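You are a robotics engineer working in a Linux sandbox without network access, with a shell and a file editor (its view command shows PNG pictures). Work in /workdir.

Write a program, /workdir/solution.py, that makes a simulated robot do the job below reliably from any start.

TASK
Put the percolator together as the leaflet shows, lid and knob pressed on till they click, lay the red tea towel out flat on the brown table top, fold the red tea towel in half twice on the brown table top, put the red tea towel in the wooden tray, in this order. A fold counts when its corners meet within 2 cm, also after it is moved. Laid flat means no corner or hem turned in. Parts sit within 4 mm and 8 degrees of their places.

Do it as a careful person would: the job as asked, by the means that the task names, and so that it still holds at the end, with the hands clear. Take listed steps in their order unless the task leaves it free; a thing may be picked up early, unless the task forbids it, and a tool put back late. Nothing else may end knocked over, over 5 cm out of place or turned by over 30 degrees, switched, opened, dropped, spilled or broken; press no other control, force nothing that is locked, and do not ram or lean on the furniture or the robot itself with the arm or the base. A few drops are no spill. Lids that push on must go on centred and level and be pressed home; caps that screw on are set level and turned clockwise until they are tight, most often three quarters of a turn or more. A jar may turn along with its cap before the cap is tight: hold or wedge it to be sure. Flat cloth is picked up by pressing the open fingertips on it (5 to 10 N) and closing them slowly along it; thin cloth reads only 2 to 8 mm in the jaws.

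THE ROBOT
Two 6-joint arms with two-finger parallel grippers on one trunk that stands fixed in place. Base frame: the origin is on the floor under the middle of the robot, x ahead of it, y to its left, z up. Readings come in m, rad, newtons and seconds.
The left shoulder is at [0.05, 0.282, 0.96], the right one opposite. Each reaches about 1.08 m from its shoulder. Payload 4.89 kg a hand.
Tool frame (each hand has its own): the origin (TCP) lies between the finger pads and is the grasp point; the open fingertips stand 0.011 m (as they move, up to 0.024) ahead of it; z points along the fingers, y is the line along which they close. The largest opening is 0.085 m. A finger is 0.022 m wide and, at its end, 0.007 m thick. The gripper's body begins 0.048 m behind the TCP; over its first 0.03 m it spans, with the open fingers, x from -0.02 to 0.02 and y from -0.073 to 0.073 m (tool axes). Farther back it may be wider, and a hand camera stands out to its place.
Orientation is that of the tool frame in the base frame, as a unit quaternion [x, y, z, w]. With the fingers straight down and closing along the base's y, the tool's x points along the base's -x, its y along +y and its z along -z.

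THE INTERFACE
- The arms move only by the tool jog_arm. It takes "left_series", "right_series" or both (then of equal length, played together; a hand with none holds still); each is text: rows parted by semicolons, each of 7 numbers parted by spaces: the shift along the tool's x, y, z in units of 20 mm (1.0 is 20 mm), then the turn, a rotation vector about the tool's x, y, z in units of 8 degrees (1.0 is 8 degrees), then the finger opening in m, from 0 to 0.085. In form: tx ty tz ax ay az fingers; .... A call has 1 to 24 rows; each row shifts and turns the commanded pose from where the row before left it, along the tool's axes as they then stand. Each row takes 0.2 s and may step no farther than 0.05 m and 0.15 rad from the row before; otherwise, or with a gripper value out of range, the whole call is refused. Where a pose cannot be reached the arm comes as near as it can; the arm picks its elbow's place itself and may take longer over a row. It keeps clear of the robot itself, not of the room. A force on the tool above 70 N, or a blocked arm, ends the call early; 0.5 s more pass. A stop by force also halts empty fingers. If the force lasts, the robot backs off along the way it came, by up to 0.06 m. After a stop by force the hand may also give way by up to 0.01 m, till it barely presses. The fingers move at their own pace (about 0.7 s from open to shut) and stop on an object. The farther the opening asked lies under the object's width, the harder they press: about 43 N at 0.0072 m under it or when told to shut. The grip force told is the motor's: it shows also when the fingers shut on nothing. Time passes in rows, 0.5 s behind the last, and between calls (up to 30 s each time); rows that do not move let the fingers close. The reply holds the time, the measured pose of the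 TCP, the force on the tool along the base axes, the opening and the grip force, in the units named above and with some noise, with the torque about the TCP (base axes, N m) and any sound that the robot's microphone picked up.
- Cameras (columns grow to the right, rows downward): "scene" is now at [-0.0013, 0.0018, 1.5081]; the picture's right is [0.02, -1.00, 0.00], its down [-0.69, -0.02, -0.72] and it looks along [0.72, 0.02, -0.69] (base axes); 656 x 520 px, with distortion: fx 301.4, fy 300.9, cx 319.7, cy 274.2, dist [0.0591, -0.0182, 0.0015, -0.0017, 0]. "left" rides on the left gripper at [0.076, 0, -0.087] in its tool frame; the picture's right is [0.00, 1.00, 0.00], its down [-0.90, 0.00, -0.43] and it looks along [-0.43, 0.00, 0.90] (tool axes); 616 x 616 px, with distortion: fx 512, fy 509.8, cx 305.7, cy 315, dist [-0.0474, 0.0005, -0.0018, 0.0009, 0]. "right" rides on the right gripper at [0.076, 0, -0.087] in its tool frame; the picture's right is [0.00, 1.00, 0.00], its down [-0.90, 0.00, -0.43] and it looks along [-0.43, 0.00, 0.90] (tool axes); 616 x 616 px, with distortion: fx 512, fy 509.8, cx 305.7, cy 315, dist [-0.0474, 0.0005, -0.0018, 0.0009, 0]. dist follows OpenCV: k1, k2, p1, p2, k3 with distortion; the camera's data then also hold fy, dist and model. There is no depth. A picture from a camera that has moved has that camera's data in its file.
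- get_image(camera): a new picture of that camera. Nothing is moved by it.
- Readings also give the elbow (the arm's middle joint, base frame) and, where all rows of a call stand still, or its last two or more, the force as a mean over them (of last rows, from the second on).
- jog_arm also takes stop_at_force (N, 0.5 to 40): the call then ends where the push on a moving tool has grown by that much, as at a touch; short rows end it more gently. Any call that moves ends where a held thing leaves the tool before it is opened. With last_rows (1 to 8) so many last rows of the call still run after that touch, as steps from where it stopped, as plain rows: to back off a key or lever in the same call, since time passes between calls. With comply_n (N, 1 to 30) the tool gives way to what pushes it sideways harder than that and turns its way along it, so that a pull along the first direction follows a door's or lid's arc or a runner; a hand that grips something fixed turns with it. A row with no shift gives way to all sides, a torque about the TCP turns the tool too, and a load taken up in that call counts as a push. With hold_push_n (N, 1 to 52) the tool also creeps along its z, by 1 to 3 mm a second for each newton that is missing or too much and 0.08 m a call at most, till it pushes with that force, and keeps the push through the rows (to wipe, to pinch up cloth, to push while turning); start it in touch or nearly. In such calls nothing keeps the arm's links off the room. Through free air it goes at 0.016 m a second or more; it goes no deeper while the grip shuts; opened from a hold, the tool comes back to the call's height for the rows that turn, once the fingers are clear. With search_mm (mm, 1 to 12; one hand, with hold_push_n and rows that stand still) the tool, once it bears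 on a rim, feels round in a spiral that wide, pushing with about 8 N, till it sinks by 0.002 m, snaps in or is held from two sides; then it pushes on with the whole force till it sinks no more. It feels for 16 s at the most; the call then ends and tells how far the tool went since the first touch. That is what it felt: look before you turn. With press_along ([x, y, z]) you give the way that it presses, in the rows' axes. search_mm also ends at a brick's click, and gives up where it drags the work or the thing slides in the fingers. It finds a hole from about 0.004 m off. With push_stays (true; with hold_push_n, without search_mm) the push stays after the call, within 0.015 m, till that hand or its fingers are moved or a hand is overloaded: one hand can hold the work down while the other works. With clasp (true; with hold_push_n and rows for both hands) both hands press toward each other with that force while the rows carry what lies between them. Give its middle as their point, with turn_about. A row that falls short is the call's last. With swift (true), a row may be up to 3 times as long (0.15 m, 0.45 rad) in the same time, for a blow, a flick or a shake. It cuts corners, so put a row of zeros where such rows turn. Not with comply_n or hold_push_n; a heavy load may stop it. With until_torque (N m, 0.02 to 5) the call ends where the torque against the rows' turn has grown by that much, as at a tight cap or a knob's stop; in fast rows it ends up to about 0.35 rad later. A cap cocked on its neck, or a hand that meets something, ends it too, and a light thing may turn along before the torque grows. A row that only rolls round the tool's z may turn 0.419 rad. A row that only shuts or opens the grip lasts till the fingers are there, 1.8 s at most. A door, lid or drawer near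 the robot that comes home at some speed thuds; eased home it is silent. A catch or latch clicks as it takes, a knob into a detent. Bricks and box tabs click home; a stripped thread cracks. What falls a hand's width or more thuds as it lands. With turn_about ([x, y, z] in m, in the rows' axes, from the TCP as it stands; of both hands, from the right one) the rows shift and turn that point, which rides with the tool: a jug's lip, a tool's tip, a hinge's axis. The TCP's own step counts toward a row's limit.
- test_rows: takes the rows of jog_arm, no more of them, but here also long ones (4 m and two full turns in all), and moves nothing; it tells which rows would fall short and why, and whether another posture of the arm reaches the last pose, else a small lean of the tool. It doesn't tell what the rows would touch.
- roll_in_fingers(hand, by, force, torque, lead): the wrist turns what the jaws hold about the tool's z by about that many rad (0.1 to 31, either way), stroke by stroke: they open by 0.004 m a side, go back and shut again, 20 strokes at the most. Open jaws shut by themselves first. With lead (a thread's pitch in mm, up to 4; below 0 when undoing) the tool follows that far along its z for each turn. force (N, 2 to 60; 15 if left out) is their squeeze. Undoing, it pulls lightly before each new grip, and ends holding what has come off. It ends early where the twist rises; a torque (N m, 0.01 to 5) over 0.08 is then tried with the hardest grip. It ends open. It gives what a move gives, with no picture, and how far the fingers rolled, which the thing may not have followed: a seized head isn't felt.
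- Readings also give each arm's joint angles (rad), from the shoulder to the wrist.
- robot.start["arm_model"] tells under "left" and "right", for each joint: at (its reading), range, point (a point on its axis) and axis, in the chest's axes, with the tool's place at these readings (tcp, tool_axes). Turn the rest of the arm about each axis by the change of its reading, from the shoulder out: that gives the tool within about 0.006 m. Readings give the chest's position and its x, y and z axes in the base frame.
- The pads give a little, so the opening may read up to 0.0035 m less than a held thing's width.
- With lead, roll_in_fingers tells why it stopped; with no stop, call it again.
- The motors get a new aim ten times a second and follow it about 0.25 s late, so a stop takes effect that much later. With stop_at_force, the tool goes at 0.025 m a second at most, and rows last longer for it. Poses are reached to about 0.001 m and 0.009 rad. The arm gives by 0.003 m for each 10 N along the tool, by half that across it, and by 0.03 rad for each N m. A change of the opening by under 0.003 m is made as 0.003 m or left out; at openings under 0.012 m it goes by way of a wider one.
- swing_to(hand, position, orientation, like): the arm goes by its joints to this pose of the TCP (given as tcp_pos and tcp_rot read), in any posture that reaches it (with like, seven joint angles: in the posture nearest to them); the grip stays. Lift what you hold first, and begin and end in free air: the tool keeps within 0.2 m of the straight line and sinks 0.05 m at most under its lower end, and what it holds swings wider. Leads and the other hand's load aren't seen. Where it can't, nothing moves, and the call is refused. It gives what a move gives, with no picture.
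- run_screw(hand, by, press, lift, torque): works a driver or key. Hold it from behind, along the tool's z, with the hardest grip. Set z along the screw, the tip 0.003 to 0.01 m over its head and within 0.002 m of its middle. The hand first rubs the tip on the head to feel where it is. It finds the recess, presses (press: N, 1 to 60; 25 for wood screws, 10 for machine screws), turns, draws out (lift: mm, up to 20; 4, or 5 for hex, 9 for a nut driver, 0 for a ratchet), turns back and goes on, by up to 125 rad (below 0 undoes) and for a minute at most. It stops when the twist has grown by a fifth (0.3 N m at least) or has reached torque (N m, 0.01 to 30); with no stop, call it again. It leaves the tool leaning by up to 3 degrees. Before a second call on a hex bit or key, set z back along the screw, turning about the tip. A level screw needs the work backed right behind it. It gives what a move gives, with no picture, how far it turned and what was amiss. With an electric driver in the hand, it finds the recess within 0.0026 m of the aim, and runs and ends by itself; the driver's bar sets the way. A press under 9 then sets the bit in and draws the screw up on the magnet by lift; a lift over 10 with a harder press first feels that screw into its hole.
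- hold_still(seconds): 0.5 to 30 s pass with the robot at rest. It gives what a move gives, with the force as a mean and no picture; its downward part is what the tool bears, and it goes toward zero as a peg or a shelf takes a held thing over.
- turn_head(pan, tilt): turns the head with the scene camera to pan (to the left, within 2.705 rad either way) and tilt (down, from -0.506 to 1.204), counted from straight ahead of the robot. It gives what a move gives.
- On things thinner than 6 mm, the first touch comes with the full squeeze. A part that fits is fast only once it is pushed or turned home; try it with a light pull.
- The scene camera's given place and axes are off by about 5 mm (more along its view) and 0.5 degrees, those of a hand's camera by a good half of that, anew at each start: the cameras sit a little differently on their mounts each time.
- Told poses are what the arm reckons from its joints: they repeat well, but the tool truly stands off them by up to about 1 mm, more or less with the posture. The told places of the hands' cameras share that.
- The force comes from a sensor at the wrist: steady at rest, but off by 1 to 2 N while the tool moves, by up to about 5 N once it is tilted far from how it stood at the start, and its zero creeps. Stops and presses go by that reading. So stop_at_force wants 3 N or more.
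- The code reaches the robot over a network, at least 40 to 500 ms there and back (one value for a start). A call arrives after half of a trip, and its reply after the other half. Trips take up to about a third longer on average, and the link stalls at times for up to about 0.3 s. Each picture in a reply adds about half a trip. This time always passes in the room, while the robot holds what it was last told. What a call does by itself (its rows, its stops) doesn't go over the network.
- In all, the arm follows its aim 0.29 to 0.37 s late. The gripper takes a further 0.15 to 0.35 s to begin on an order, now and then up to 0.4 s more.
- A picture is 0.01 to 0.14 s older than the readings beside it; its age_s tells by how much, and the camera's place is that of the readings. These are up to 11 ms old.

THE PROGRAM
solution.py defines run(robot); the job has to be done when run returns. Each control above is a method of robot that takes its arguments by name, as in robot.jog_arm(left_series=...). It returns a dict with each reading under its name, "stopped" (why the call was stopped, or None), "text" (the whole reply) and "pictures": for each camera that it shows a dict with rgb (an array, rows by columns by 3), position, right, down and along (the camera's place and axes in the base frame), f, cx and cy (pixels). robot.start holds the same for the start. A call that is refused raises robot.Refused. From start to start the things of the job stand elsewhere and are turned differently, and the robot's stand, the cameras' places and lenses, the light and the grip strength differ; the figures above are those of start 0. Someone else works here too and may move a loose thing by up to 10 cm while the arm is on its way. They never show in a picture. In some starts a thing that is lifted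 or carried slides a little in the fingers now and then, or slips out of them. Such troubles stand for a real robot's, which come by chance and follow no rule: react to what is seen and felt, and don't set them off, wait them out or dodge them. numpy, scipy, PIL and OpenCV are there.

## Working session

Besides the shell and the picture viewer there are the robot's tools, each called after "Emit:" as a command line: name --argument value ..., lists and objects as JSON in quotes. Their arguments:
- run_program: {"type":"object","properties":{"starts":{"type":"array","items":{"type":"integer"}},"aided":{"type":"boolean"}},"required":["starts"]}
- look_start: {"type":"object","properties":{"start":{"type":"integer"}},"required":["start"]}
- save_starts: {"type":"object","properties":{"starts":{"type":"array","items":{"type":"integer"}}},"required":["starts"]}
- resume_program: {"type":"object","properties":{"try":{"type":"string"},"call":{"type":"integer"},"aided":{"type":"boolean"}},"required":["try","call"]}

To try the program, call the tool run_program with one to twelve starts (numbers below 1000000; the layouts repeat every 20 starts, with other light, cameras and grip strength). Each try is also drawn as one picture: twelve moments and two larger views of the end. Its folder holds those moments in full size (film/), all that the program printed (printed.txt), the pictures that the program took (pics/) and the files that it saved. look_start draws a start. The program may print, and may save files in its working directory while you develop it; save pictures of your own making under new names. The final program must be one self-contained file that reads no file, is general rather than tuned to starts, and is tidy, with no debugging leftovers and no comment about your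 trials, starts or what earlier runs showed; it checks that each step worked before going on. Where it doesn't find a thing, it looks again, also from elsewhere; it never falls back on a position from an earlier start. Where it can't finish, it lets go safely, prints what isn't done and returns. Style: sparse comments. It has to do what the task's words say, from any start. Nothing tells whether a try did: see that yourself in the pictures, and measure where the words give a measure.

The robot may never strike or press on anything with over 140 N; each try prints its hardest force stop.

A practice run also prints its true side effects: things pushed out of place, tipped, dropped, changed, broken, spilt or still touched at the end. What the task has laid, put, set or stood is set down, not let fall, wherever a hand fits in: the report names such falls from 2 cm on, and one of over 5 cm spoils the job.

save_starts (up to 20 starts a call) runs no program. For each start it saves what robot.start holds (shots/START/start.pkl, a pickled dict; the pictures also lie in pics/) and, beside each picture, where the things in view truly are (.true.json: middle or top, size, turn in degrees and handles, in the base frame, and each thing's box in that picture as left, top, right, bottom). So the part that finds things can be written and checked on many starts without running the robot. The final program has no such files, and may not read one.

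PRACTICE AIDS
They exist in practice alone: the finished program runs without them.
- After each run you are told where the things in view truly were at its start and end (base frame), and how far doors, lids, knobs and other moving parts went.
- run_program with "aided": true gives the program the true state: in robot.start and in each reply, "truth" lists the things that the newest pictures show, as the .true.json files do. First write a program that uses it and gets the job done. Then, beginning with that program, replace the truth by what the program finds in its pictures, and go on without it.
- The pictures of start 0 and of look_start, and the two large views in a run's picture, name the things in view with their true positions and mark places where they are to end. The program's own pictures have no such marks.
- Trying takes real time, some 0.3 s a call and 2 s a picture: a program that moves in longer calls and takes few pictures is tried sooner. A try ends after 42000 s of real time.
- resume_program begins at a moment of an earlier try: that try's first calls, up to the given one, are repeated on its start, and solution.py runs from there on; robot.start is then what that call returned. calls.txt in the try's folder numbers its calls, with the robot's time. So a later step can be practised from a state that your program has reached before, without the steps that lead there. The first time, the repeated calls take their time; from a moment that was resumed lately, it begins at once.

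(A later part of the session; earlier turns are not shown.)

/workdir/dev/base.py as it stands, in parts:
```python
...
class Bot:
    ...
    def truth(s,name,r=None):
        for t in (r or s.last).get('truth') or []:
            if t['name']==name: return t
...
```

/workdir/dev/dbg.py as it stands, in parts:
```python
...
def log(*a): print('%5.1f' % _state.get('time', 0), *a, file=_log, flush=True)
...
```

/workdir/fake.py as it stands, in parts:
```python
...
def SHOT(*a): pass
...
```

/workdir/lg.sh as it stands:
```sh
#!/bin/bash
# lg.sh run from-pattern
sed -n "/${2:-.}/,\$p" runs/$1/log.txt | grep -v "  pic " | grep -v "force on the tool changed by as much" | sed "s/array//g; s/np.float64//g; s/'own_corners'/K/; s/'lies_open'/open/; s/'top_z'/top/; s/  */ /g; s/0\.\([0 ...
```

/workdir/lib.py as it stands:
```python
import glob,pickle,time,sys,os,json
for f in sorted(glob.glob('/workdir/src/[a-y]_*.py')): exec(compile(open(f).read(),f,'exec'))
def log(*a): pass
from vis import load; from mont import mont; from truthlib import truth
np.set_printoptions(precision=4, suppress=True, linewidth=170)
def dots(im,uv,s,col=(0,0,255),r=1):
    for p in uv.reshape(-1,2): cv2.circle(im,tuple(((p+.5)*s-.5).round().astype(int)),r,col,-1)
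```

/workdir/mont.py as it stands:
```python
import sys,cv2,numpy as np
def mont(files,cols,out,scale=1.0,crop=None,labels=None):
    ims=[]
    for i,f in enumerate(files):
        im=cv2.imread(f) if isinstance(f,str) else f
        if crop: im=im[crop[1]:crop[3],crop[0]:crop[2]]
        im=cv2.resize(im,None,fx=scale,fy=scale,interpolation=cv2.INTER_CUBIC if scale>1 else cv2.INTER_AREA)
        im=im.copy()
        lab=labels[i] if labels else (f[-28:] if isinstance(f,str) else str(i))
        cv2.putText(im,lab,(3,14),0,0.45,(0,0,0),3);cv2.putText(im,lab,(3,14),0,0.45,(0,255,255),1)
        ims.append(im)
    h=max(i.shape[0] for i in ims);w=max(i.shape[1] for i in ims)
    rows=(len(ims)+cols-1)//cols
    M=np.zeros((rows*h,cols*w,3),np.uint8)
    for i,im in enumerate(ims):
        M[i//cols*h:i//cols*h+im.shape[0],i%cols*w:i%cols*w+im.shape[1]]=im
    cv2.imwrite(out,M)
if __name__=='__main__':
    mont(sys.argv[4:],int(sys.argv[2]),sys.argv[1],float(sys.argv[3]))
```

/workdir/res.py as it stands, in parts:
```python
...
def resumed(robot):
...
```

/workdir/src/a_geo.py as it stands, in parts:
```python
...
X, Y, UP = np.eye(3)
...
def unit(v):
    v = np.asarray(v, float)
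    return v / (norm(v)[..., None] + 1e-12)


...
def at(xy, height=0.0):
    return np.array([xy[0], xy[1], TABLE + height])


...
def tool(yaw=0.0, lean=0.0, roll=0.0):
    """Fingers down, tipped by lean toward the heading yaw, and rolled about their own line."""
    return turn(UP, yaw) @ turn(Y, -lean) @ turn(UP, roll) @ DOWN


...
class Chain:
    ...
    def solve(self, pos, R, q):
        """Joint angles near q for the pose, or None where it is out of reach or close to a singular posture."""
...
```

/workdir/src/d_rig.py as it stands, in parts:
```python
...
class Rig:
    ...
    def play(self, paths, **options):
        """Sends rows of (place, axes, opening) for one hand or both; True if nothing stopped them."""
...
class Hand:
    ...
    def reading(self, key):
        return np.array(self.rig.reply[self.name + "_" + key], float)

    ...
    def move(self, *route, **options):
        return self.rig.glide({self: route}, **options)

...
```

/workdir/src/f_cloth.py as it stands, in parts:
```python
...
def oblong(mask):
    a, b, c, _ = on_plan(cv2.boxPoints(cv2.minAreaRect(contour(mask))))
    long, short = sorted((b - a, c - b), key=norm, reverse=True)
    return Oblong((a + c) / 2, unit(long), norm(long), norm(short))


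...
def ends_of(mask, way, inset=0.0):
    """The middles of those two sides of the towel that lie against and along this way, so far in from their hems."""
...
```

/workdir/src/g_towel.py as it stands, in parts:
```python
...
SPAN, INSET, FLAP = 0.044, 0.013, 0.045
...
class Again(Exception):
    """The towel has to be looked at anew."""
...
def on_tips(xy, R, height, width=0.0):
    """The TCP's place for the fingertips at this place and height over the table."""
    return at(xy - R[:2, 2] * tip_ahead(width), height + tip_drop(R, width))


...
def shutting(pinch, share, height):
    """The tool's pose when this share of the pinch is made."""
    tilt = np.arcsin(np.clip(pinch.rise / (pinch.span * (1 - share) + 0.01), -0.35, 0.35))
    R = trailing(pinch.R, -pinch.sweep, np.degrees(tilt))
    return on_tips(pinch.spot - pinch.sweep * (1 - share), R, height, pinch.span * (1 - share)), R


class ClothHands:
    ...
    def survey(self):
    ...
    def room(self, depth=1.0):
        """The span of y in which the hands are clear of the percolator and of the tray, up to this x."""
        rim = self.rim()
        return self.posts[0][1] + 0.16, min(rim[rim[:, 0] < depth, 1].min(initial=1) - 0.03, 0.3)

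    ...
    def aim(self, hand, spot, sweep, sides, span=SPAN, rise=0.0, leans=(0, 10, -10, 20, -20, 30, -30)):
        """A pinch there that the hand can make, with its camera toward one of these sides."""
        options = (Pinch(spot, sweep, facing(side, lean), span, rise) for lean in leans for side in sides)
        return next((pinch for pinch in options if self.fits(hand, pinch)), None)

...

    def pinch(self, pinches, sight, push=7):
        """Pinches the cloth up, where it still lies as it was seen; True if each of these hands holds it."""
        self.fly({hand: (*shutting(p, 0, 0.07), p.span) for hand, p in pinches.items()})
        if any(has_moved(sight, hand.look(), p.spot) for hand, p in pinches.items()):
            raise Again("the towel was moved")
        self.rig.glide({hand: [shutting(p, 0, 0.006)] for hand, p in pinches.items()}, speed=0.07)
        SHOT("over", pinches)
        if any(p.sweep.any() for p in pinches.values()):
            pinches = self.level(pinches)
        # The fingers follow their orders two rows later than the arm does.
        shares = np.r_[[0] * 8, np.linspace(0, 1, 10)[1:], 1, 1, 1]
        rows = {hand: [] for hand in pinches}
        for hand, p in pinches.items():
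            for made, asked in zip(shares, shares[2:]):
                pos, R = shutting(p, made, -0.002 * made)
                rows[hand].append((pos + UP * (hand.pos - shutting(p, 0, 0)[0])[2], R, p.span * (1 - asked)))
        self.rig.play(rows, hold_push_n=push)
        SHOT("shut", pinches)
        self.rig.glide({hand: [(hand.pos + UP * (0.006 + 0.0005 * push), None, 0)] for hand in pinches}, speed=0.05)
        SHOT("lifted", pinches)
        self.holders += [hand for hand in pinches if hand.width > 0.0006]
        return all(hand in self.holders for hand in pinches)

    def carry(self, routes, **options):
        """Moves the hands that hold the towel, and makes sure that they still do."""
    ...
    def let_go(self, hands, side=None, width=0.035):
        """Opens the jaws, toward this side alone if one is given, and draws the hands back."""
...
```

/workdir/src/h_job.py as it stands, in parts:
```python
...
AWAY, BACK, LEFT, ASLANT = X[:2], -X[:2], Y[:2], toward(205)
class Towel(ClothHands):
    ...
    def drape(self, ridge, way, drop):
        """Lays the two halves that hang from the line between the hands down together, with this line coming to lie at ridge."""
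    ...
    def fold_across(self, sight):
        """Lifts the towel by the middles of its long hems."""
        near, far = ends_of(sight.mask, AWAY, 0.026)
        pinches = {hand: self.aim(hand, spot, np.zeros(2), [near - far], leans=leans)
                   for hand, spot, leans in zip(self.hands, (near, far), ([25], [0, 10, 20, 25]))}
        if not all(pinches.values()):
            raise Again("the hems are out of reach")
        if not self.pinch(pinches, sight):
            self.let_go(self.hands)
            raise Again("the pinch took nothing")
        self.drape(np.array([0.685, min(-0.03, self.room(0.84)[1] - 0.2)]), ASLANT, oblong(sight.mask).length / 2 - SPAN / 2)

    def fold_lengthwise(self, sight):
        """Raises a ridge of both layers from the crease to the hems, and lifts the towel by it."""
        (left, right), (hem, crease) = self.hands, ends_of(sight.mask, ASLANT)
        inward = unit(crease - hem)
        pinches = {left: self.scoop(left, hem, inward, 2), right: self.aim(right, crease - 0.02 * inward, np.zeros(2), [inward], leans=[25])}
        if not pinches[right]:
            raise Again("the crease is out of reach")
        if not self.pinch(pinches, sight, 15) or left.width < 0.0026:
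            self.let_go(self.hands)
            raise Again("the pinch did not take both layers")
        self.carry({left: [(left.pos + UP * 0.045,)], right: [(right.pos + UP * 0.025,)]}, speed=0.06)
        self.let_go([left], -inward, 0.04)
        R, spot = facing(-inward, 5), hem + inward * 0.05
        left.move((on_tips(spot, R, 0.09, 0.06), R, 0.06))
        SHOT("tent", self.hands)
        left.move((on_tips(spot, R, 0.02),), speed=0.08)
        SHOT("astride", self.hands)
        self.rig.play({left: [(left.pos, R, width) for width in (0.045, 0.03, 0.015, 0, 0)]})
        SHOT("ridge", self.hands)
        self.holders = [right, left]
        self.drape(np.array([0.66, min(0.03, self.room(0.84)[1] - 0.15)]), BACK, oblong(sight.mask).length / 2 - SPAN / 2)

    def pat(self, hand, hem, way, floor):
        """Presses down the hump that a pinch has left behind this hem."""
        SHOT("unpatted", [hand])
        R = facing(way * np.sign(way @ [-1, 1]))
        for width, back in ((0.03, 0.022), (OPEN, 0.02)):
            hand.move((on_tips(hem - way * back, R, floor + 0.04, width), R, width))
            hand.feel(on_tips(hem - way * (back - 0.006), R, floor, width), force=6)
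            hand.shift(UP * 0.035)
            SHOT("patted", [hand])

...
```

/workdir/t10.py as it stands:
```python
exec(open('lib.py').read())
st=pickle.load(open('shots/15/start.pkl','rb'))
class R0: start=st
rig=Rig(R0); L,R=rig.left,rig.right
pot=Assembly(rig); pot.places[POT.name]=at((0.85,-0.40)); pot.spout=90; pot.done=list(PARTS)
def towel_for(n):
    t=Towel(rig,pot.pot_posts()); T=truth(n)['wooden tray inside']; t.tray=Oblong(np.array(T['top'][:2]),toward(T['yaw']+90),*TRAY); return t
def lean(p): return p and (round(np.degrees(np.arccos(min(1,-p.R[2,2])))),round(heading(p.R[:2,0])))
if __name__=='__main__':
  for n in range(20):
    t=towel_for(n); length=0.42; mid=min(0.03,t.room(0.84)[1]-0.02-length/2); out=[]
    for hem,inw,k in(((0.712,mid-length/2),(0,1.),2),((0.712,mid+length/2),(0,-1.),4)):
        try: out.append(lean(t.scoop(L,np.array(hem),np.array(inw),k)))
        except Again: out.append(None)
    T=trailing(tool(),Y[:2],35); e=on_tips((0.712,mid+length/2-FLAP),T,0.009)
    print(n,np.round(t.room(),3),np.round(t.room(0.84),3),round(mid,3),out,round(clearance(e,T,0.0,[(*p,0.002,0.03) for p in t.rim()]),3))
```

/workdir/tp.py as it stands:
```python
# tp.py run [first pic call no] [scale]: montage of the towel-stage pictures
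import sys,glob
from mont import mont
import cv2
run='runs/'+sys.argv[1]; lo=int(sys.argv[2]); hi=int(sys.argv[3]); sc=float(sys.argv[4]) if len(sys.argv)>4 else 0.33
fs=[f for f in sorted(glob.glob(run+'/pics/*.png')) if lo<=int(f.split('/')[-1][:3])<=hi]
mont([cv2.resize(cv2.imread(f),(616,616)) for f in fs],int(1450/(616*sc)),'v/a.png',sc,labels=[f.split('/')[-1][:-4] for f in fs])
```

View /workdir/v/a.png

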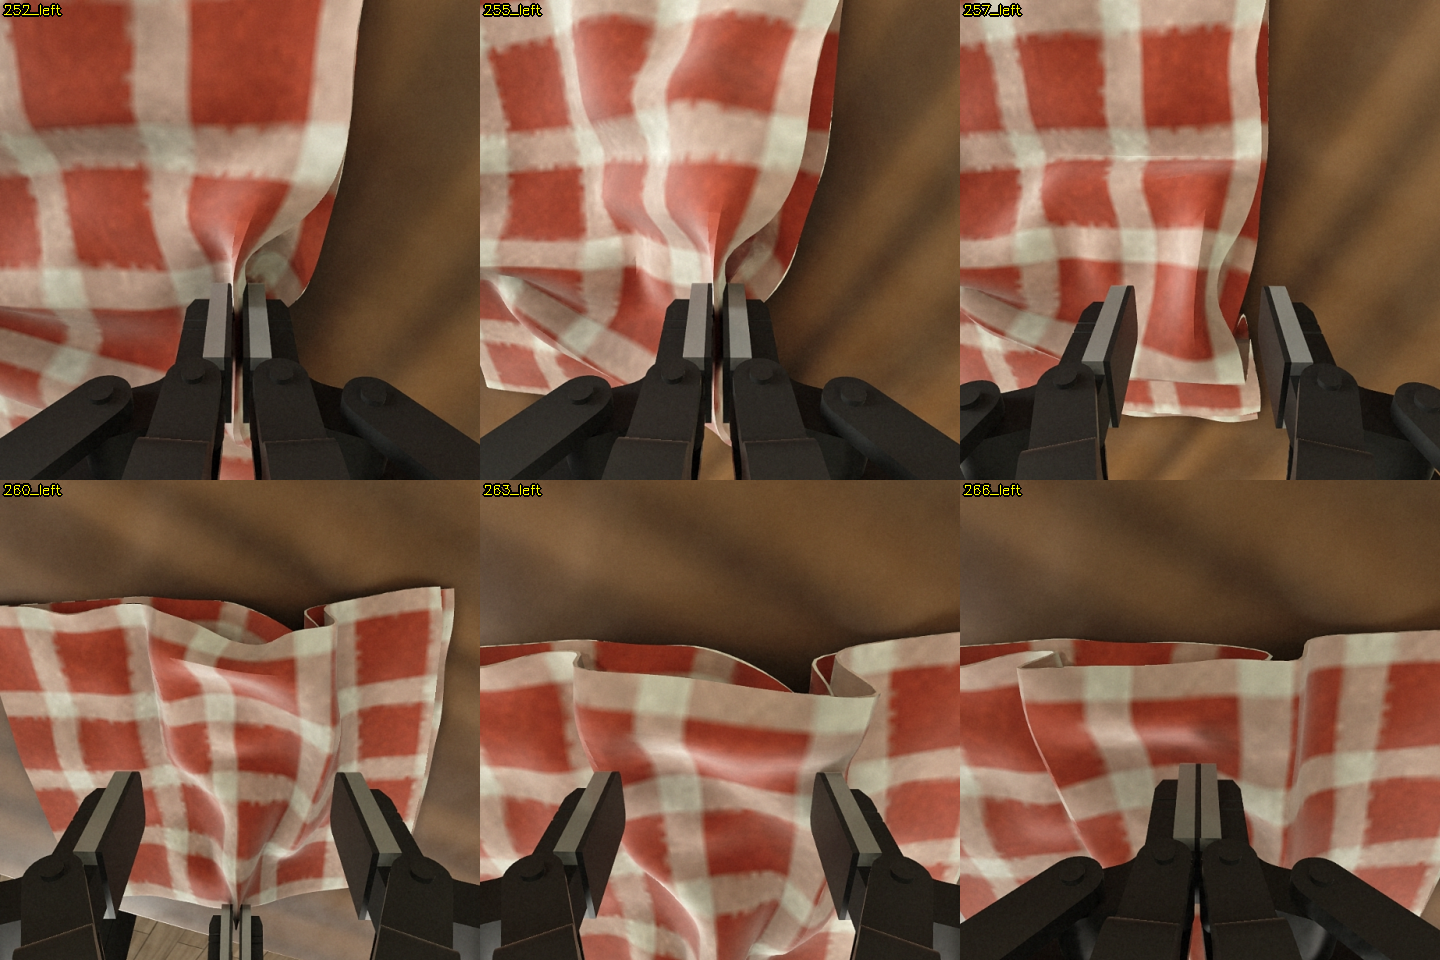

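```bash
cd /workdir && sed -n 230,238p runs/025_start55/calls.txt | cut -c1-120 && python3 - <<'E'
s=open('src/h_job.py').read()
a=s.index("    def fold_lengthwise("); b=s.index("    def pat(")
s=s[:a]+'''    def fold_lengthwise(self, sight):
        """Lifts the doubled towel by the middles of its crease and of its hems."""
        (left, right), (hem, crease) = self.hands, ends_of(sight.mask, ASLANT)
        inward = unit(crease - hem)
        pinches = {left: self.aim(left, hem + 0.03 * inward, np.zeros(2), [-inward], leans=[0]),
                   right: self.aim(right, crease - 0.02 * inward, np.zeros(2), [inward], leans=[20])}
        if not all(pinches.values()):
            raise Again("the hems are out of reach")
        if not self.pinch(pinches, sight):
            self.let_go(self.hands)
            raise Again("the pinch took nothing")
        # At the hems only the upper layer is caught; lifting it rucks up the lower one for a second bite.
        spot, R = pinches[left].spot, pinches[left].R
        self.carry({hand: [(hand.pos + UP * 0.025,)] for hand in self.hands}, speed=0.04)
        SHOT("tent", self.hands)
        self.rig.play({left: [(left.pos, R, width) for width in (0.01, 0.02, 0.03, 0.04, 0.05, 0.05)]})
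        SHOT("loosed", [left])
        left.move((on_tips(spot, R, 0.007),), speed=0.05)
        SHOT("astride", [left])
        self.rig.play({left: [(left.pos, R, width) for width in (0.04, 0.03, 0.02, 0.01, 0, 0)]})
        SHOT("ridge", self.hands)
        self.drape(np.array([0.67, min(0.03, self.room(0.84)[1] - 0.15)]), BACK, oblong(sight.mask).length / 2 - SPAN / 2)

'''+s[b:]
s=s.replace("np.array([0.685, min(-0.03,","np.array([0.7, min(-0.03,")
open('src/h_job.py','w').write(s)
E
cat > dev/x4.py <<'E'
def run(robot):
    rig, pot, towel = resumed(robot)
    towel.centre=np.array([0.77,0.01])
    try:
        for step in (towel.fold_lengthwise, towel.stow):
            step(towel.survey())
    except Again as e: log('AGAIN', e)
E
python3 fake.py 15 2>&1 | grep fold | cut -c1-200; python3 res.py 010_start55 dev/x4.py
```

```text
230 406.4 s get_image
231 410.3 s jog_arm
232 410.5 s get_image
233 410.8 s get_image
234 414.5 s jog_arm
235 414.7 s get_image
236 414.9 s get_image
237 417.7 s jog_arm
238 420.3 s jog_arm
15 fold1 None t=22 (0.115, 'left', [0.69, 0.104, 0.795], 104) gap (0.088, 48, 36, 4) 0 [] []
15 fold1s None t=21 (0.123, 'left', [0.698, 0.093, 0.796], 104) gap (0.065, 48, 36, 4) 0 [] []
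15 fold1r None t=22 (0.117, 'left', [0.691, 0.101, 0.795], 104) gap (0.037, 47, 36, 4) 0 [] []
15 fold2 None t=30 (0.134, 'left', [0.652, 0.109, 0.77], 90) gap (0.072, 36, 48, 18) 0 [] []
15 fold2s None t=30 (0.147, 'left', [0.652, 0.093, 0.77], 90) gap (0.047, 38, 48, 18) 0 [] []
```

Emit:
resume_program --try "025_start55" --call 234 --aided true

```text
start 55: the program ran to its end; ended at 535 s after 69 calls; force stops 0; side effects: none; picture: runs/026_start55/film.png
truly, at the start (base frame, m): percolator pot middle [0.802, -0.204, 0.802], turned 174.0 degrees; pump stem middle [0.657, 0.053, 0.798], turned -151.0 degrees; grounds basket middle [0.888, -0.45, 0.759], turned -70.0 degrees; spreader disc middle [0.685, -0.053, 0.747], turned 28.0 degrees; percolator lid middle [0.725, -0.394, 0.754], turned 33.0 degrees; lid knob middle [0.671, -0.207, 0.753], turned -172.0 degrees; red tea towel middle [0.901, 0.158, 0.759], its own corners [[0.801, 0.152, 0.741], [0.894, 0.202, 0.741], [1.053, 0.233, 0.741], [0.909, 0.085, 0.741]], 28% lying open; brown table top top [0.91, 0.1, 0.74], turned -90.0 degrees; wooden tray inside top [0.802, 0.432, 0.744], turned -86.0 degrees
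truly, at the end (base frame, m): percolator pot middle [0.802, -0.459, 0.802], turned 173.0 degrees; percolator lid middle [0.804, -0.46, 0.873], turned 46.0 degrees; lid knob middle [0.804, -0.46, 0.89], turned -177.0 degrees; red tea towel middle [0.801, 0.426, 0.758], its own corners [[0.833, 0.521, 0.751], [0.821, 0.489, 0.745], [0.816, 0.477, 0.745], [0.759, 0.517, 0.745]], 23% lying open; brown table top top [0.91, 0.1, 0.74], turned -90.0 degrees; wooden tray inside top [0.802, 0.432, 0.744], turned -86.0 degrees; wooden tray middle [0.802, 0.432, 0.755], turned -86.0 degrees
```

```bash
cd /workdir && awk '$2>346 && $2<362' runs/025_start55/calls.txt
```

```text
189 348.0 s jog_arm
190 348.1 s get_image
191 348.4 s get_image
192 350.5 s jog_arm
193 350.7 s get_image
194 350.9 s get_image
195 353.1 s jog_arm
196 357.1 s jog_arm
197 357.3 s get_image
198 357.5 s get_image
199 361.5 s jog_arm
200 361.6 s get_image
201 361.9 s get_image
```

Emit:
resume_program --try "025_start55" --call 196 --aided true

```text
start 55: the program ran to its end; ended at 445 s after 54 calls; force stops 0; side effects: none; picture: runs/027_start55/film.png
truly, at the start (base frame, m): percolator pot middle [0.802, -0.204, 0.802], turned 174.0 degrees; pump stem middle [0.657, 0.053, 0.798], turned -151.0 degrees; grounds basket middle [0.888, -0.45, 0.759], turned -70.0 degrees; spreader disc middle [0.685, -0.053, 0.747], turned 28.0 degrees; percolator lid middle [0.725, -0.394, 0.754], turned 33.0 degrees; lid knob middle [0.671, -0.207, 0.753], turned -172.0 degrees; red tea towel middle [0.901, 0.158, 0.759], its own corners [[0.801, 0.152, 0.741], [0.894, 0.202, 0.741], [1.053, 0.233, 0.741], [0.909, 0.085, 0.741]], 28% lying open; brown table top top [0.91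, 0.1, 0.74], turned -90.0 degrees; wooden tray inside top [0.802, 0.432, 0.744], turned -86.0 degrees
truly, at the end (base frame, m): percolator pot middle [0.802, -0.459, 0.802], turned 173.0 degrees; percolator lid middle [0.804, -0.46, 0.873], turned 46.0 degrees; lid knob middle [0.804, -0.46, 0.89], turned -177.0 degrees; red tea towel middle [0.711, 0.04, 0.748], its own corners [[0.775, 0.128, 0.743], [0.774, 0.142, 0.741], [0.737, 0.158, 0.741], [0.774, 0.127, 0.745]], 28% lying open; wooden tray inside top [0.802, 0.432, 0.744], turned -86.0 degrees; wooden tray middle [0.802, 0.432, 0.755], turned -86.0 degrees
```

```bash
cd /workdir && ./lg.sh 027_start55 . 330; ls runs/027_start55/pics/*.png | xargs -n1 basename | tr '\n' ' '; python3 tp.py 027_start55 200 300 0.335
```

```text
359.7 sight True [.766 .009] [([.728, -0.16], 89, (0.68)), ([.801, .182], 89, (0.63)), ([.616, 0.09], 98, (0.41)), ([.918, -.075], 95, (0.03))] {K: [[.913, -.074, .741], [.795, .176, .741], [.798, .181, .742], [.912, -.067, .743]], open: 0.51, top: .752}
366.1 moved? 0.0 0.1 0.32 11546 3162
366.1 moved? 0.0 0.07 0.33 10871 4324
368.9 over [(([.831, .041, .768]), 43.6, ([-1., 0., 1.])), (([ .684, -.029, .770]), 44.4, ([0., 1., 0.]))] {K: [[.913, -.074, .741], [.795, .176, .741], [.798, .181, .743], [.912, -.067, .743]], open: 0.52, top: .751} MEET [ 6 7 270 273 276 280]
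382.0 shut [(([.832, .040, .767]), 3.6, ([-2., 0., 7.])), (([ .686, -.027, .766]), 4.8, ([2., 2., 9.]))] {K: [[.908, -.055, .741], [.802, .159, .741], [.803, .163, .742], [.906, -.049, .743]], open: 0.44, top: .757} MEET [ 4 7 233 236 239 242]
384.7 lifted [(([.832, .041, .772]), 3.6, ([-2., -1., 1.])), (([ .685, -.027, .771]), 2.0, ([3., 2., 0.]))] {K: [[.893, -.061, .741], [.805, .159, .741], [.807, .163, .743], [.891, -.057, .743]], open: 0.43, top: .764} MEET [ 5 5 232 235 237 240]
387.2 tent [(([.832, .040, .797]), 3.6, ([-2., 0., -0.])), (([ .685, -.027, .795]), 2.0, ([ 2., 1., -0.]))] {K: [[.889, -.058, .741], [0.81, .153, .741], [.812, .155, .743], [.887, -.054, .743]], open: 0.41, top: .789} MEET [ 3 5 221 222 225 226]
390.6 loosed [(([.832, .041, .797]), 50.4, ([ 0., 0., -0.]))] {K: [[.885, -.062, .741], [.808, .152, .741], [0.81, .153, .743], [.883, -.057, .743]], open: 0.41, top: .786} MEET [ 3 6 222 222 227 228]
392.6 astride [(([.832, .040, .771]), 50.8, ([-0., -1., 1.]))] {K: [[.885, -.057, .741], [.808, .152, .741], [0.81, .153, .743], [.883, -.053, .743]], open: 0.4, top: .785} MEET [ 3 5 218 219 223 223]
401.1 ridge [(([.832, .041, .774]), 4.0, ([-2., 1., 5.])), (([ .684, -.028, .796]), 2.0, ([ 0., 0., -0.]))] {K: [[.882, -.037, .741], [.814, .149, .741], [.836, .133, .743], [.883, -.039, .742]], open: 0.39, top: .786} MEET [ 2 27 176 178 198 200]
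406.6 hung [(([.835, .107, .916]), 3.6), (([ .835, -.055, .919]), 2.0)] {K: [[0.85, .106, .776], [.839, .124, .772], [.839, .147, .803], [.873, .112, .788]], open: 0.09, top: .917} MEET [21 27 39 39 50 51]
410.6 down [(([.663, .106, .774]), 3.6, ([ 1., -1., 0.])), (([ .665, -.056, .775]), 2.0, ([1., 1., 3.]))] {K: [[.773, .122, .743], [.773, .136, .741], [.737, .158, .742], [0.77, .121, .745]], open: 0.24, top: .775} MEET [ 4 14 16 42 50 51]
413.2 opened [(([.651, .106, .770]), 24.0, ([ 1., -1., 0.])), (([ .653, -.055, .771]), 23.6, ([0., 0., 1.]))] {K: [[.773, .123, .743], [.773, .137, .741], [.736, .159, .741], [.771, .122, .745]], open: 0.27, top: .772} MEET [ 3 14 16 43 51 52]
420.2 sight True [.715 .033] [([.773, .137], 94, (0.53)), ([.781, -.072], 111, (-0.09)), ([.734, 0.16], 89, (-0.12)), ([.644, .131], 112, (-0.63)), ([.663, -.069], 134, (-1.47))] {K: [[.773, .123, .743], [.773, .137, .741], [.736, .159, .741], [.771, .122, .745]], open: 0.27, top: .773}
424.1 moved? 0.0 0.11 0.33 10357 2481
426.6 over [(([.706, .134 , .768]), 52.4, ([-0., -0., 1.]))] {K: [[.773, .123, .743], [.773, .137, .741], [.736, .159, .741], [.771, .122, .745]], open: 0.28, top: .774} MEET [ 3 14 16 43 51 52]
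432.1 level [(3.2)] [(0.4)]
437.9 !! 46 ['stopped in row 9 (left hand): the held thing left the tool; the commanded pose is now the measured one']
437.9 shut [(([.707, .130, .766 ]), 34.8, ([-0., 1., 3.]))] {K: [[.773, .129, .743], [.772, .143, .741], [.738, .157, .741], [0.77, .128, .746]], open: 0.27, top: .775} MEET [ 4 14 16 37 43 45]
439.8 lifted [(([.707, .131, .779]), 1.6, ([-0., -0., -1.]))] {K: [[.775, .128, .743], [.773, .141, .742], [.742, .144, .757], [.773, .127, .745]], open: 0.26, top: .775} MEET [ 3 13 14 35 37 39]
439.8 down [(([.707, .131, .779]), 1.6, ([-0., -0., -1.]))] {K: [[.775, .128, .743], [.773, .141, .742], [.742, .144, .757], [.773, .127, .745]], open: 0.26, top: .775} MEET [ 3 13 14 35 37 39]
443.1 opened [(([.707, .131, .779]), 35.6, ([-0., -0., -1.]))] {K: [[.775, .128, .743], [.774, .142, .741], [.737, .158, .741], [.774, .127, .745]], open: 0.28, top: 0.77} MEET [ 2 14 16 40 48 48]
445.4 AGAIN the pinch did not take all layers
236_left.png 237_right.png 239_left.png 240_right.png 242_left.png 243_right.png 246_left.png 247_right.png 249_left.png 250_right.png 252_left.png 253_right.png 255_left.png 257_left.png 259_left.png 260_right.png 264_scene.png 266_left.png 267_right.png 269_left.png 270_right.png 273_left.png 274_right.png 276_left.png 278_left.png 284_left.png 286_left.png 287_left.png 289_left.png 
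```

View /workdir/v/a.png

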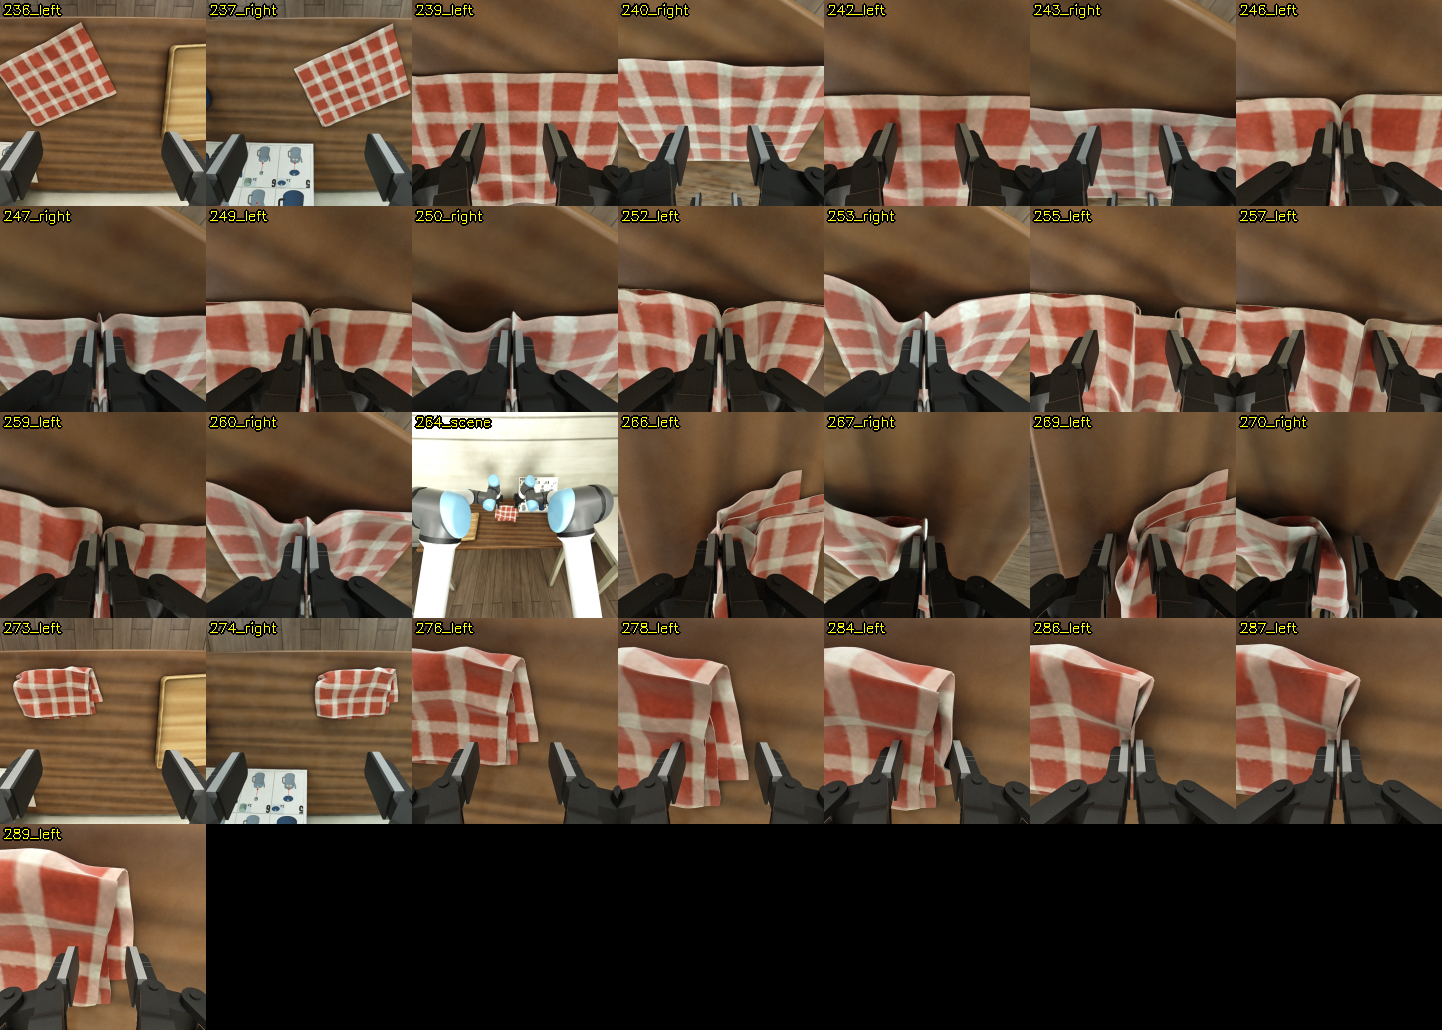

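```bash
cd /workdir && python3 - <<'E'
s=open('src/h_job.py').read()
a=s.index("        # At the hems only the upper layer"); b=s.index("        self.drape(np.array([0.67,")
s=s[:a]+s[b:]
s=s.replace("crease - 0.02 * inward, np.zeros(2), [inward], leans=[20])","crease - 0.014 * inward, np.zeros(2), [inward], leans=[10])")
s=s.replace("np.array([0.67, min(0.03","np.array([0.665, min(0.03")
open('src/h_job.py','w').write(s)
s=open('src/g_towel.py').read()
a=s.index("        # The fingers follow their orders"); b=s.index('        SHOT("shut", pinches)')
s=s[:a]+'''        for start in (8, 4, 4):
            if self.shut(pinches, push, start):
                break
'''+s[b:]
s=s.replace('''    def pinch(self, pinches, sight, push=7):''','''    def shut(self, pinches, push, start):
        """Presses the fingertips on the cloth and shuts them along it; the fingers follow their orders two rows after the arm."""
        rows = {}
        for hand, p in pinches.items():
            first = np.clip(1 - hand.width / p.span, 0, 1)
            shares = np.r_[[first] * start, np.linspace(first, 1, 10)[1:], 1, 1, 1]
            lift = UP * (hand.pos - shutting(p, first, -0.002 * first)[0])[2]
            poses = [shutting(p, made, -0.002 * made) for made in shares]
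            rows[hand] = [(pos + lift, R, p.span * (1 - asked)) for (pos, R), asked in zip(poses, shares[2:])]
        return self.rig.play(rows, hold_push_n=push)

    def pinch(self, pinches, sight, push=7):''')
open('src/g_towel.py','w').write(s)
E
python3 fake.py 15 2>&1 | grep -E "fold|stow|rror" | cut -c1-200; python3 res.py 010_start55 dev/x4.py
```

```text
15 fold1 None t=22 (0.115, 'left', [0.69, 0.104, 0.795], 104) gap (0.088, 48, 36, 4) 0 [] []
15 fold1s None t=21 (0.123, 'left', [0.698, 0.093, 0.796], 104) gap (0.065, 48, 36, 4) 0 [] []
15 fold1r None t=22 (0.117, 'left', [0.691, 0.101, 0.795], 104) gap (0.037, 47, 36, 4) 0 [] []
15 fold2 None t=23 (0.132, 'left', [0.647, 0.112, 0.77], 90) gap (0.06, 38, 48, 6) 0 [] []
15 fold2s None t=23 (0.145, 'left', [0.647, 0.096, 0.77], 90) gap (0.034, 39, 48, 6) 0 [] []
15 stow None t=43 (0.03, 'left', [0.724, 0.427, 0.785], -86) gap (0.477, 36, 5, 9) 0 [] []
```

Emit:
resume_program --try "025_start55" --call 196 --aided true

```text
start 55: the program ran to its end; ended at 457 s after 59 calls; force stops 0; side effects: none; picture: runs/028_start55/film.png
truly, at the start (base frame, m): percolator pot middle [0.802, -0.204, 0.802], turned 174.0 degrees; pump stem middle [0.657, 0.053, 0.798], turned -151.0 degrees; grounds basket middle [0.888, -0.45, 0.759], turned -70.0 degrees; spreader disc middle [0.685, -0.053, 0.747], turned 28.0 degrees; percolator lid middle [0.725, -0.394, 0.754], turned 33.0 degrees; lid knob middle [0.671, -0.207, 0.753], turned -172.0 degrees; red tea towel middle [0.901, 0.158, 0.759], its own corners [[0.801, 0.152, 0.741], [0.894, 0.202, 0.741], [1.053, 0.233, 0.741], [0.909, 0.085, 0.741]], 28% lying open; brown table top top [0.91, 0.1, 0.74], turned -90.0 degrees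; wooden tray inside top [0.802, 0.432, 0.744], turned -86.0 degrees
truly, at the end (base frame, m): percolator pot middle [0.802, -0.459, 0.802], turned 173.0 degrees; percolator lid middle [0.804, -0.46, 0.873], turned 46.0 degrees; lid knob middle [0.804, -0.46, 0.89], turned -177.0 degrees; red tea towel middle [0.837, 0.41, 0.766], its own corners [[0.779, 0.458, 0.759], [0.816, 0.408, 0.745], [0.854, 0.47, 0.782], [0.711, 0.422, 0.747]], 21% lying open; brown table top top [0.91, 0.1, 0.74], turned -90.0 degrees; wooden tray inside top [0.802, 0.432, 0.744], turned -86.0 degrees; wooden tray middle [0.802, 0.432, 0.755], turned -86.0 degrees
```

```bash
cd /workdir && ./lg.sh 028_start55 . 330; python3 tp.py 028_start55 242 320 0.335
```

```text
359.7 sight True [.766 .009] [([.728, -0.16], 89, (0.67)), ([.801, .182], 89, (0.66)), ([.616, .091], 101, (0.08)), ([.918, -.075], 95, (-0.03))] {K: [[.913, -.074, .741], [.795, .176, .741], [.798, .181, .742], [.912, -.067, .743]], open: 0.51, top: .752}
366.0 moved? 0.0 0.1 0.34 11595 3135
366.0 moved? 0.0 0.08 0.33 9701 5704
368.8 over [(([.832, .040, .768]), 43.6, ([-1., -0., 0.])), (([ .681 , -.029, .769 ]), 44.4, ([-0., -0., 0.]))] {K: [[.913, -.074, .741], [.795, .176, .741], [.798, .181, .742], [.912, -.067, .743]], open: 0.52, top: .752} MEET [ 6 7 270 273 276 280]
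380.9 shut [(([.833 , .041, .767 ]), 3.6, ([-2., 1., 8.])), (([ .682, -.029, .766]), 3.2, ([-1., -1., 8.]))] {K: [[.912, -.056, .741], [.806, .161, .741], [.809, .165, .742], [.909, -.044, .742]], open: 0.45, top: .765} MEET [ 5 12 229 232 242 244]
382.9 lifted [(([.832, .041, .772]), 3.6, ([-1., 0., 0.])), (([ .681, -.030, .772]), 3.2, ([ 0., 1., -0.]))] {K: [[.912, -.056, .741], [.806, .161, .741], [.809, .164, .743], [.909, -.045, .742]], open: 0.46, top: 0.77} MEET [ 5 11 230 232 242 243]
388.6 hung [(([.829, .111, .919]), 3.6), (([ .828, -.055, .920]), 3.2)] {K: [[.839, .134, .773], [.839, .138, .776], [.817, 0.14, .782], [.858, .139, .789]], open: 0.09, top: .914} MEET [ 5 23 23 25 25 42]
392.6 down [(([.658, .111, .773]), 4.0, ([ 0., -0., 1.])), (([ .658, -.054, .774]), 3.2, ([2., 1., 3.]))] {K: [[.789, 0.14, .741], [.784, .138, .741], [.768, .142, .741], [.784, 0.14, .745]], open: 0.25, top: .769} MEET [ 4 5 6 16 17 21]
395.1 opened [(([.646, .111, .770]), 24.0, ([ 0., -0., -1.])), (([ .647, -.054, .769]), 24.4, ([ 0., 0., -0.]))] {K: [[0.79, .139, .741], [.785, .138, .741], [0.77, .142, .741], [.782, 0.14, .745]], open: 0.26, top: .761} MEET [ 5 5 9 13 16 20]
401.9 sight True [.721 .037] [([0.65, .138], 94, (0.73)), ([.792, -.067], 87, (0.63)), ([.652, -.064], 96, (0.54)), ([.793, .139], 97, (0.35))] {K: [[0.79, .139, .741], [.785, .138, .741], [0.77, .142, .741], [.782, 0.14, .746]], open: 0.26, top: .763}
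405.8 moved? 0.0 0.1 0.35 13395 1415
408.3 over [(([.722, .123, .768]), 52.4, ([-0., -0., 1.]))] {K: [[0.79, .139, .741], [.785, .138, .741], [0.77, .142, .741], [.782, 0.14, .746]], open: 0.26, top: .762} MEET [ 5 6 9 13 16 20]
413.9 level [(2.8)] [(0.3)]
421.2 shut [(([.723 , .105, .766]), 12.4, ([ 1., 5., 15.]))] {K: [[.784, .125, .764], [0.77, .128, .743], [.748, .126, .744], [.774, .119, .771]], open: 0.25, top: .781} MEET [14 22 25 30 38 41]
423.1 lifted [(([.721 , .103, .772]), 12.4, ([-0., -1., -0.]))] {K: [[.783, .122, 0.77], [0.77, .125, .749], [.748, .124, .754], [.773, .116, .777]], open: 0.25, top: .783} MEET [14 23 25 30 35 39]
429.3 hung [(([.900, .438, .990]), 10.8)] {K: [[0.79, .467, .769], [.814, 0.41, .745], [.902, .459, 0.82], [.863, .464, 0.99]], open: 0.16, top: .996} 
434.4 down [(([.745, .427, .780]), 10.8, ([-0., 0., 1.]))] {K: [[.778, .457, .758], [.816, .408, .745], [.851, .471, .783], [.719, .427, .771]], open: 0.19, top: .835} 
436.7 opened [(([.724, .425, .784]), 45.6, ([-0., 1., 1.]))] {K: [[.779, .458, .759], [.816, .408, .745], [.854, .469, .782], [.711, .424, .747]], open: 0.2, top: .832} 
439.0 unpatted [(([.734, .425, .838]), 45.6, ([-0., 0., 1.]))] {K: [[.779, .458, .759], [.816, .408, .745], [.854, .469, .782], [.711, .424, .747]], open: 0.2, top: .832} 
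447.5 patted [(([.719, .426, .805 ]), 29.6, ([-0., -0., -0.]))] {K: [[.779, .458, .759], [.816, .408, .745], [.854, 0.47, .782], [.711, .422, .747]], open: 0.21, top: .832} 
454.0 patted [(([.717, .426, .791 ]), 85.2, ([-0., 1., -0.]))] {K: [[.779, .458, .759], [.816, .408, .745], [.854, 0.47, .782], [.711, .422, .747]], open: 0.21, top: .831} 
457.1 end [(([.702 , .431, 1.0994]), 85.2, ([ 0., -1., -0.]))] {K: [[.779, .458, .759], [.816, .408, .745], [.854, 0.47, .782], [.711, .422, .747]], open: 0.21, top: .831} 
```

View /workdir/v/a.png

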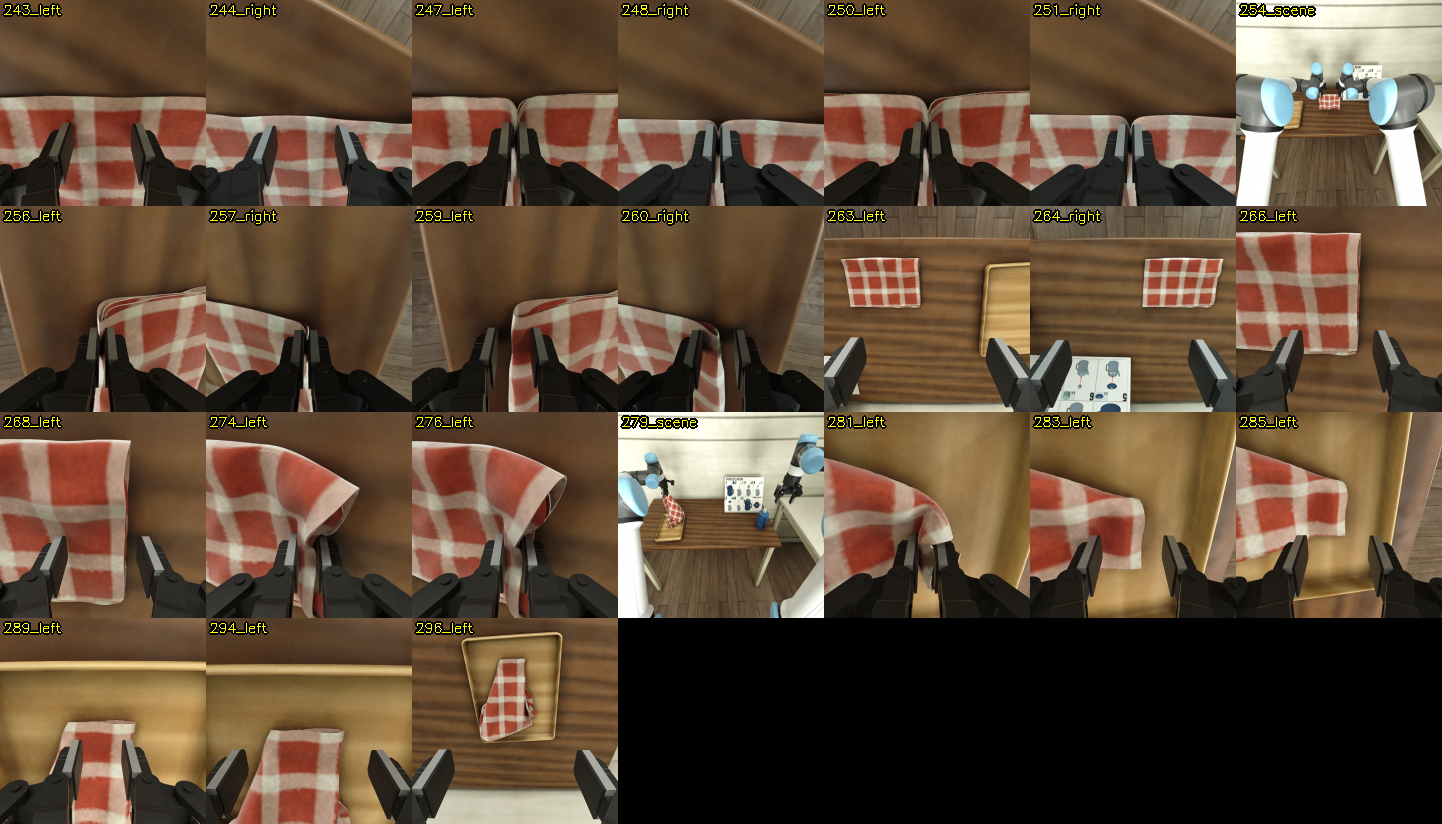

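```bash
cd /workdir
cat > t14.py <<'E'
exec(open('t10.py').read().split("if __name__")[0])
for n in range(20):
    T=truth(n); t=T['brown table top']; tr=T['wooden tray inside']; print(n,t['top'],t['size'],t['yaw'],tr['top'],tr['yaw'])
print(L.chain.range)
def q(h,pos,Rm,via=()):
    k=h.reading("joint angles")[h.chain.used]
    for p,M in list(via)+[(pos,Rm)]:
        k=h.chain.solve(p,M,k)
        if k is None: return None
    return np.degrees(k).round()
for y in(-0.1,-0.05,0,0.05,0.1):
    print('far right',y,q(R,at((0.80,y),0.03),tool(180),[(at((0.8,y),0.03),tool(a)) for a in (40,80,120,150)]))
for y in(-0.05,0,0.05,0.1,0.15):
  for roll in(-90,90):
    print('horiz',y,roll,q(L,at((0.55,y),0.003),tool(0,90,roll),[(at((0.6,y),0.15),tool(0,a,roll*a/80)) for a in (20,40,60,80)]),q(L,at((0.583,y),0.003),tool(0,90,roll),[(at((0.6,y),0.15),tool(0,a,roll*a/80)) for a in (20,40,60,80)]))
E
python3 t14.py
```

```text
0 [0.91, 0.1, 0.74] [1.34, 0.6] -90.0 [0.839, 0.455, 0.744] -89.0
1 [0.91, 0.1, 0.74] [1.34, 0.6] -90.0 [0.926, 0.482, 0.744] -87.0Traceback (most recent call last):
  File "/workdir/t14.py", line 3, in <module>
    T=truth(n); t=T['brown table top']; tr=T['wooden tray inside']; print(n,t['top'],t['size'],t['yaw'],tr['top'],tr['yaw'])
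                  ~^^^^^^^^^^^^^^^^^^^
KeyError: 'brown table top'
```

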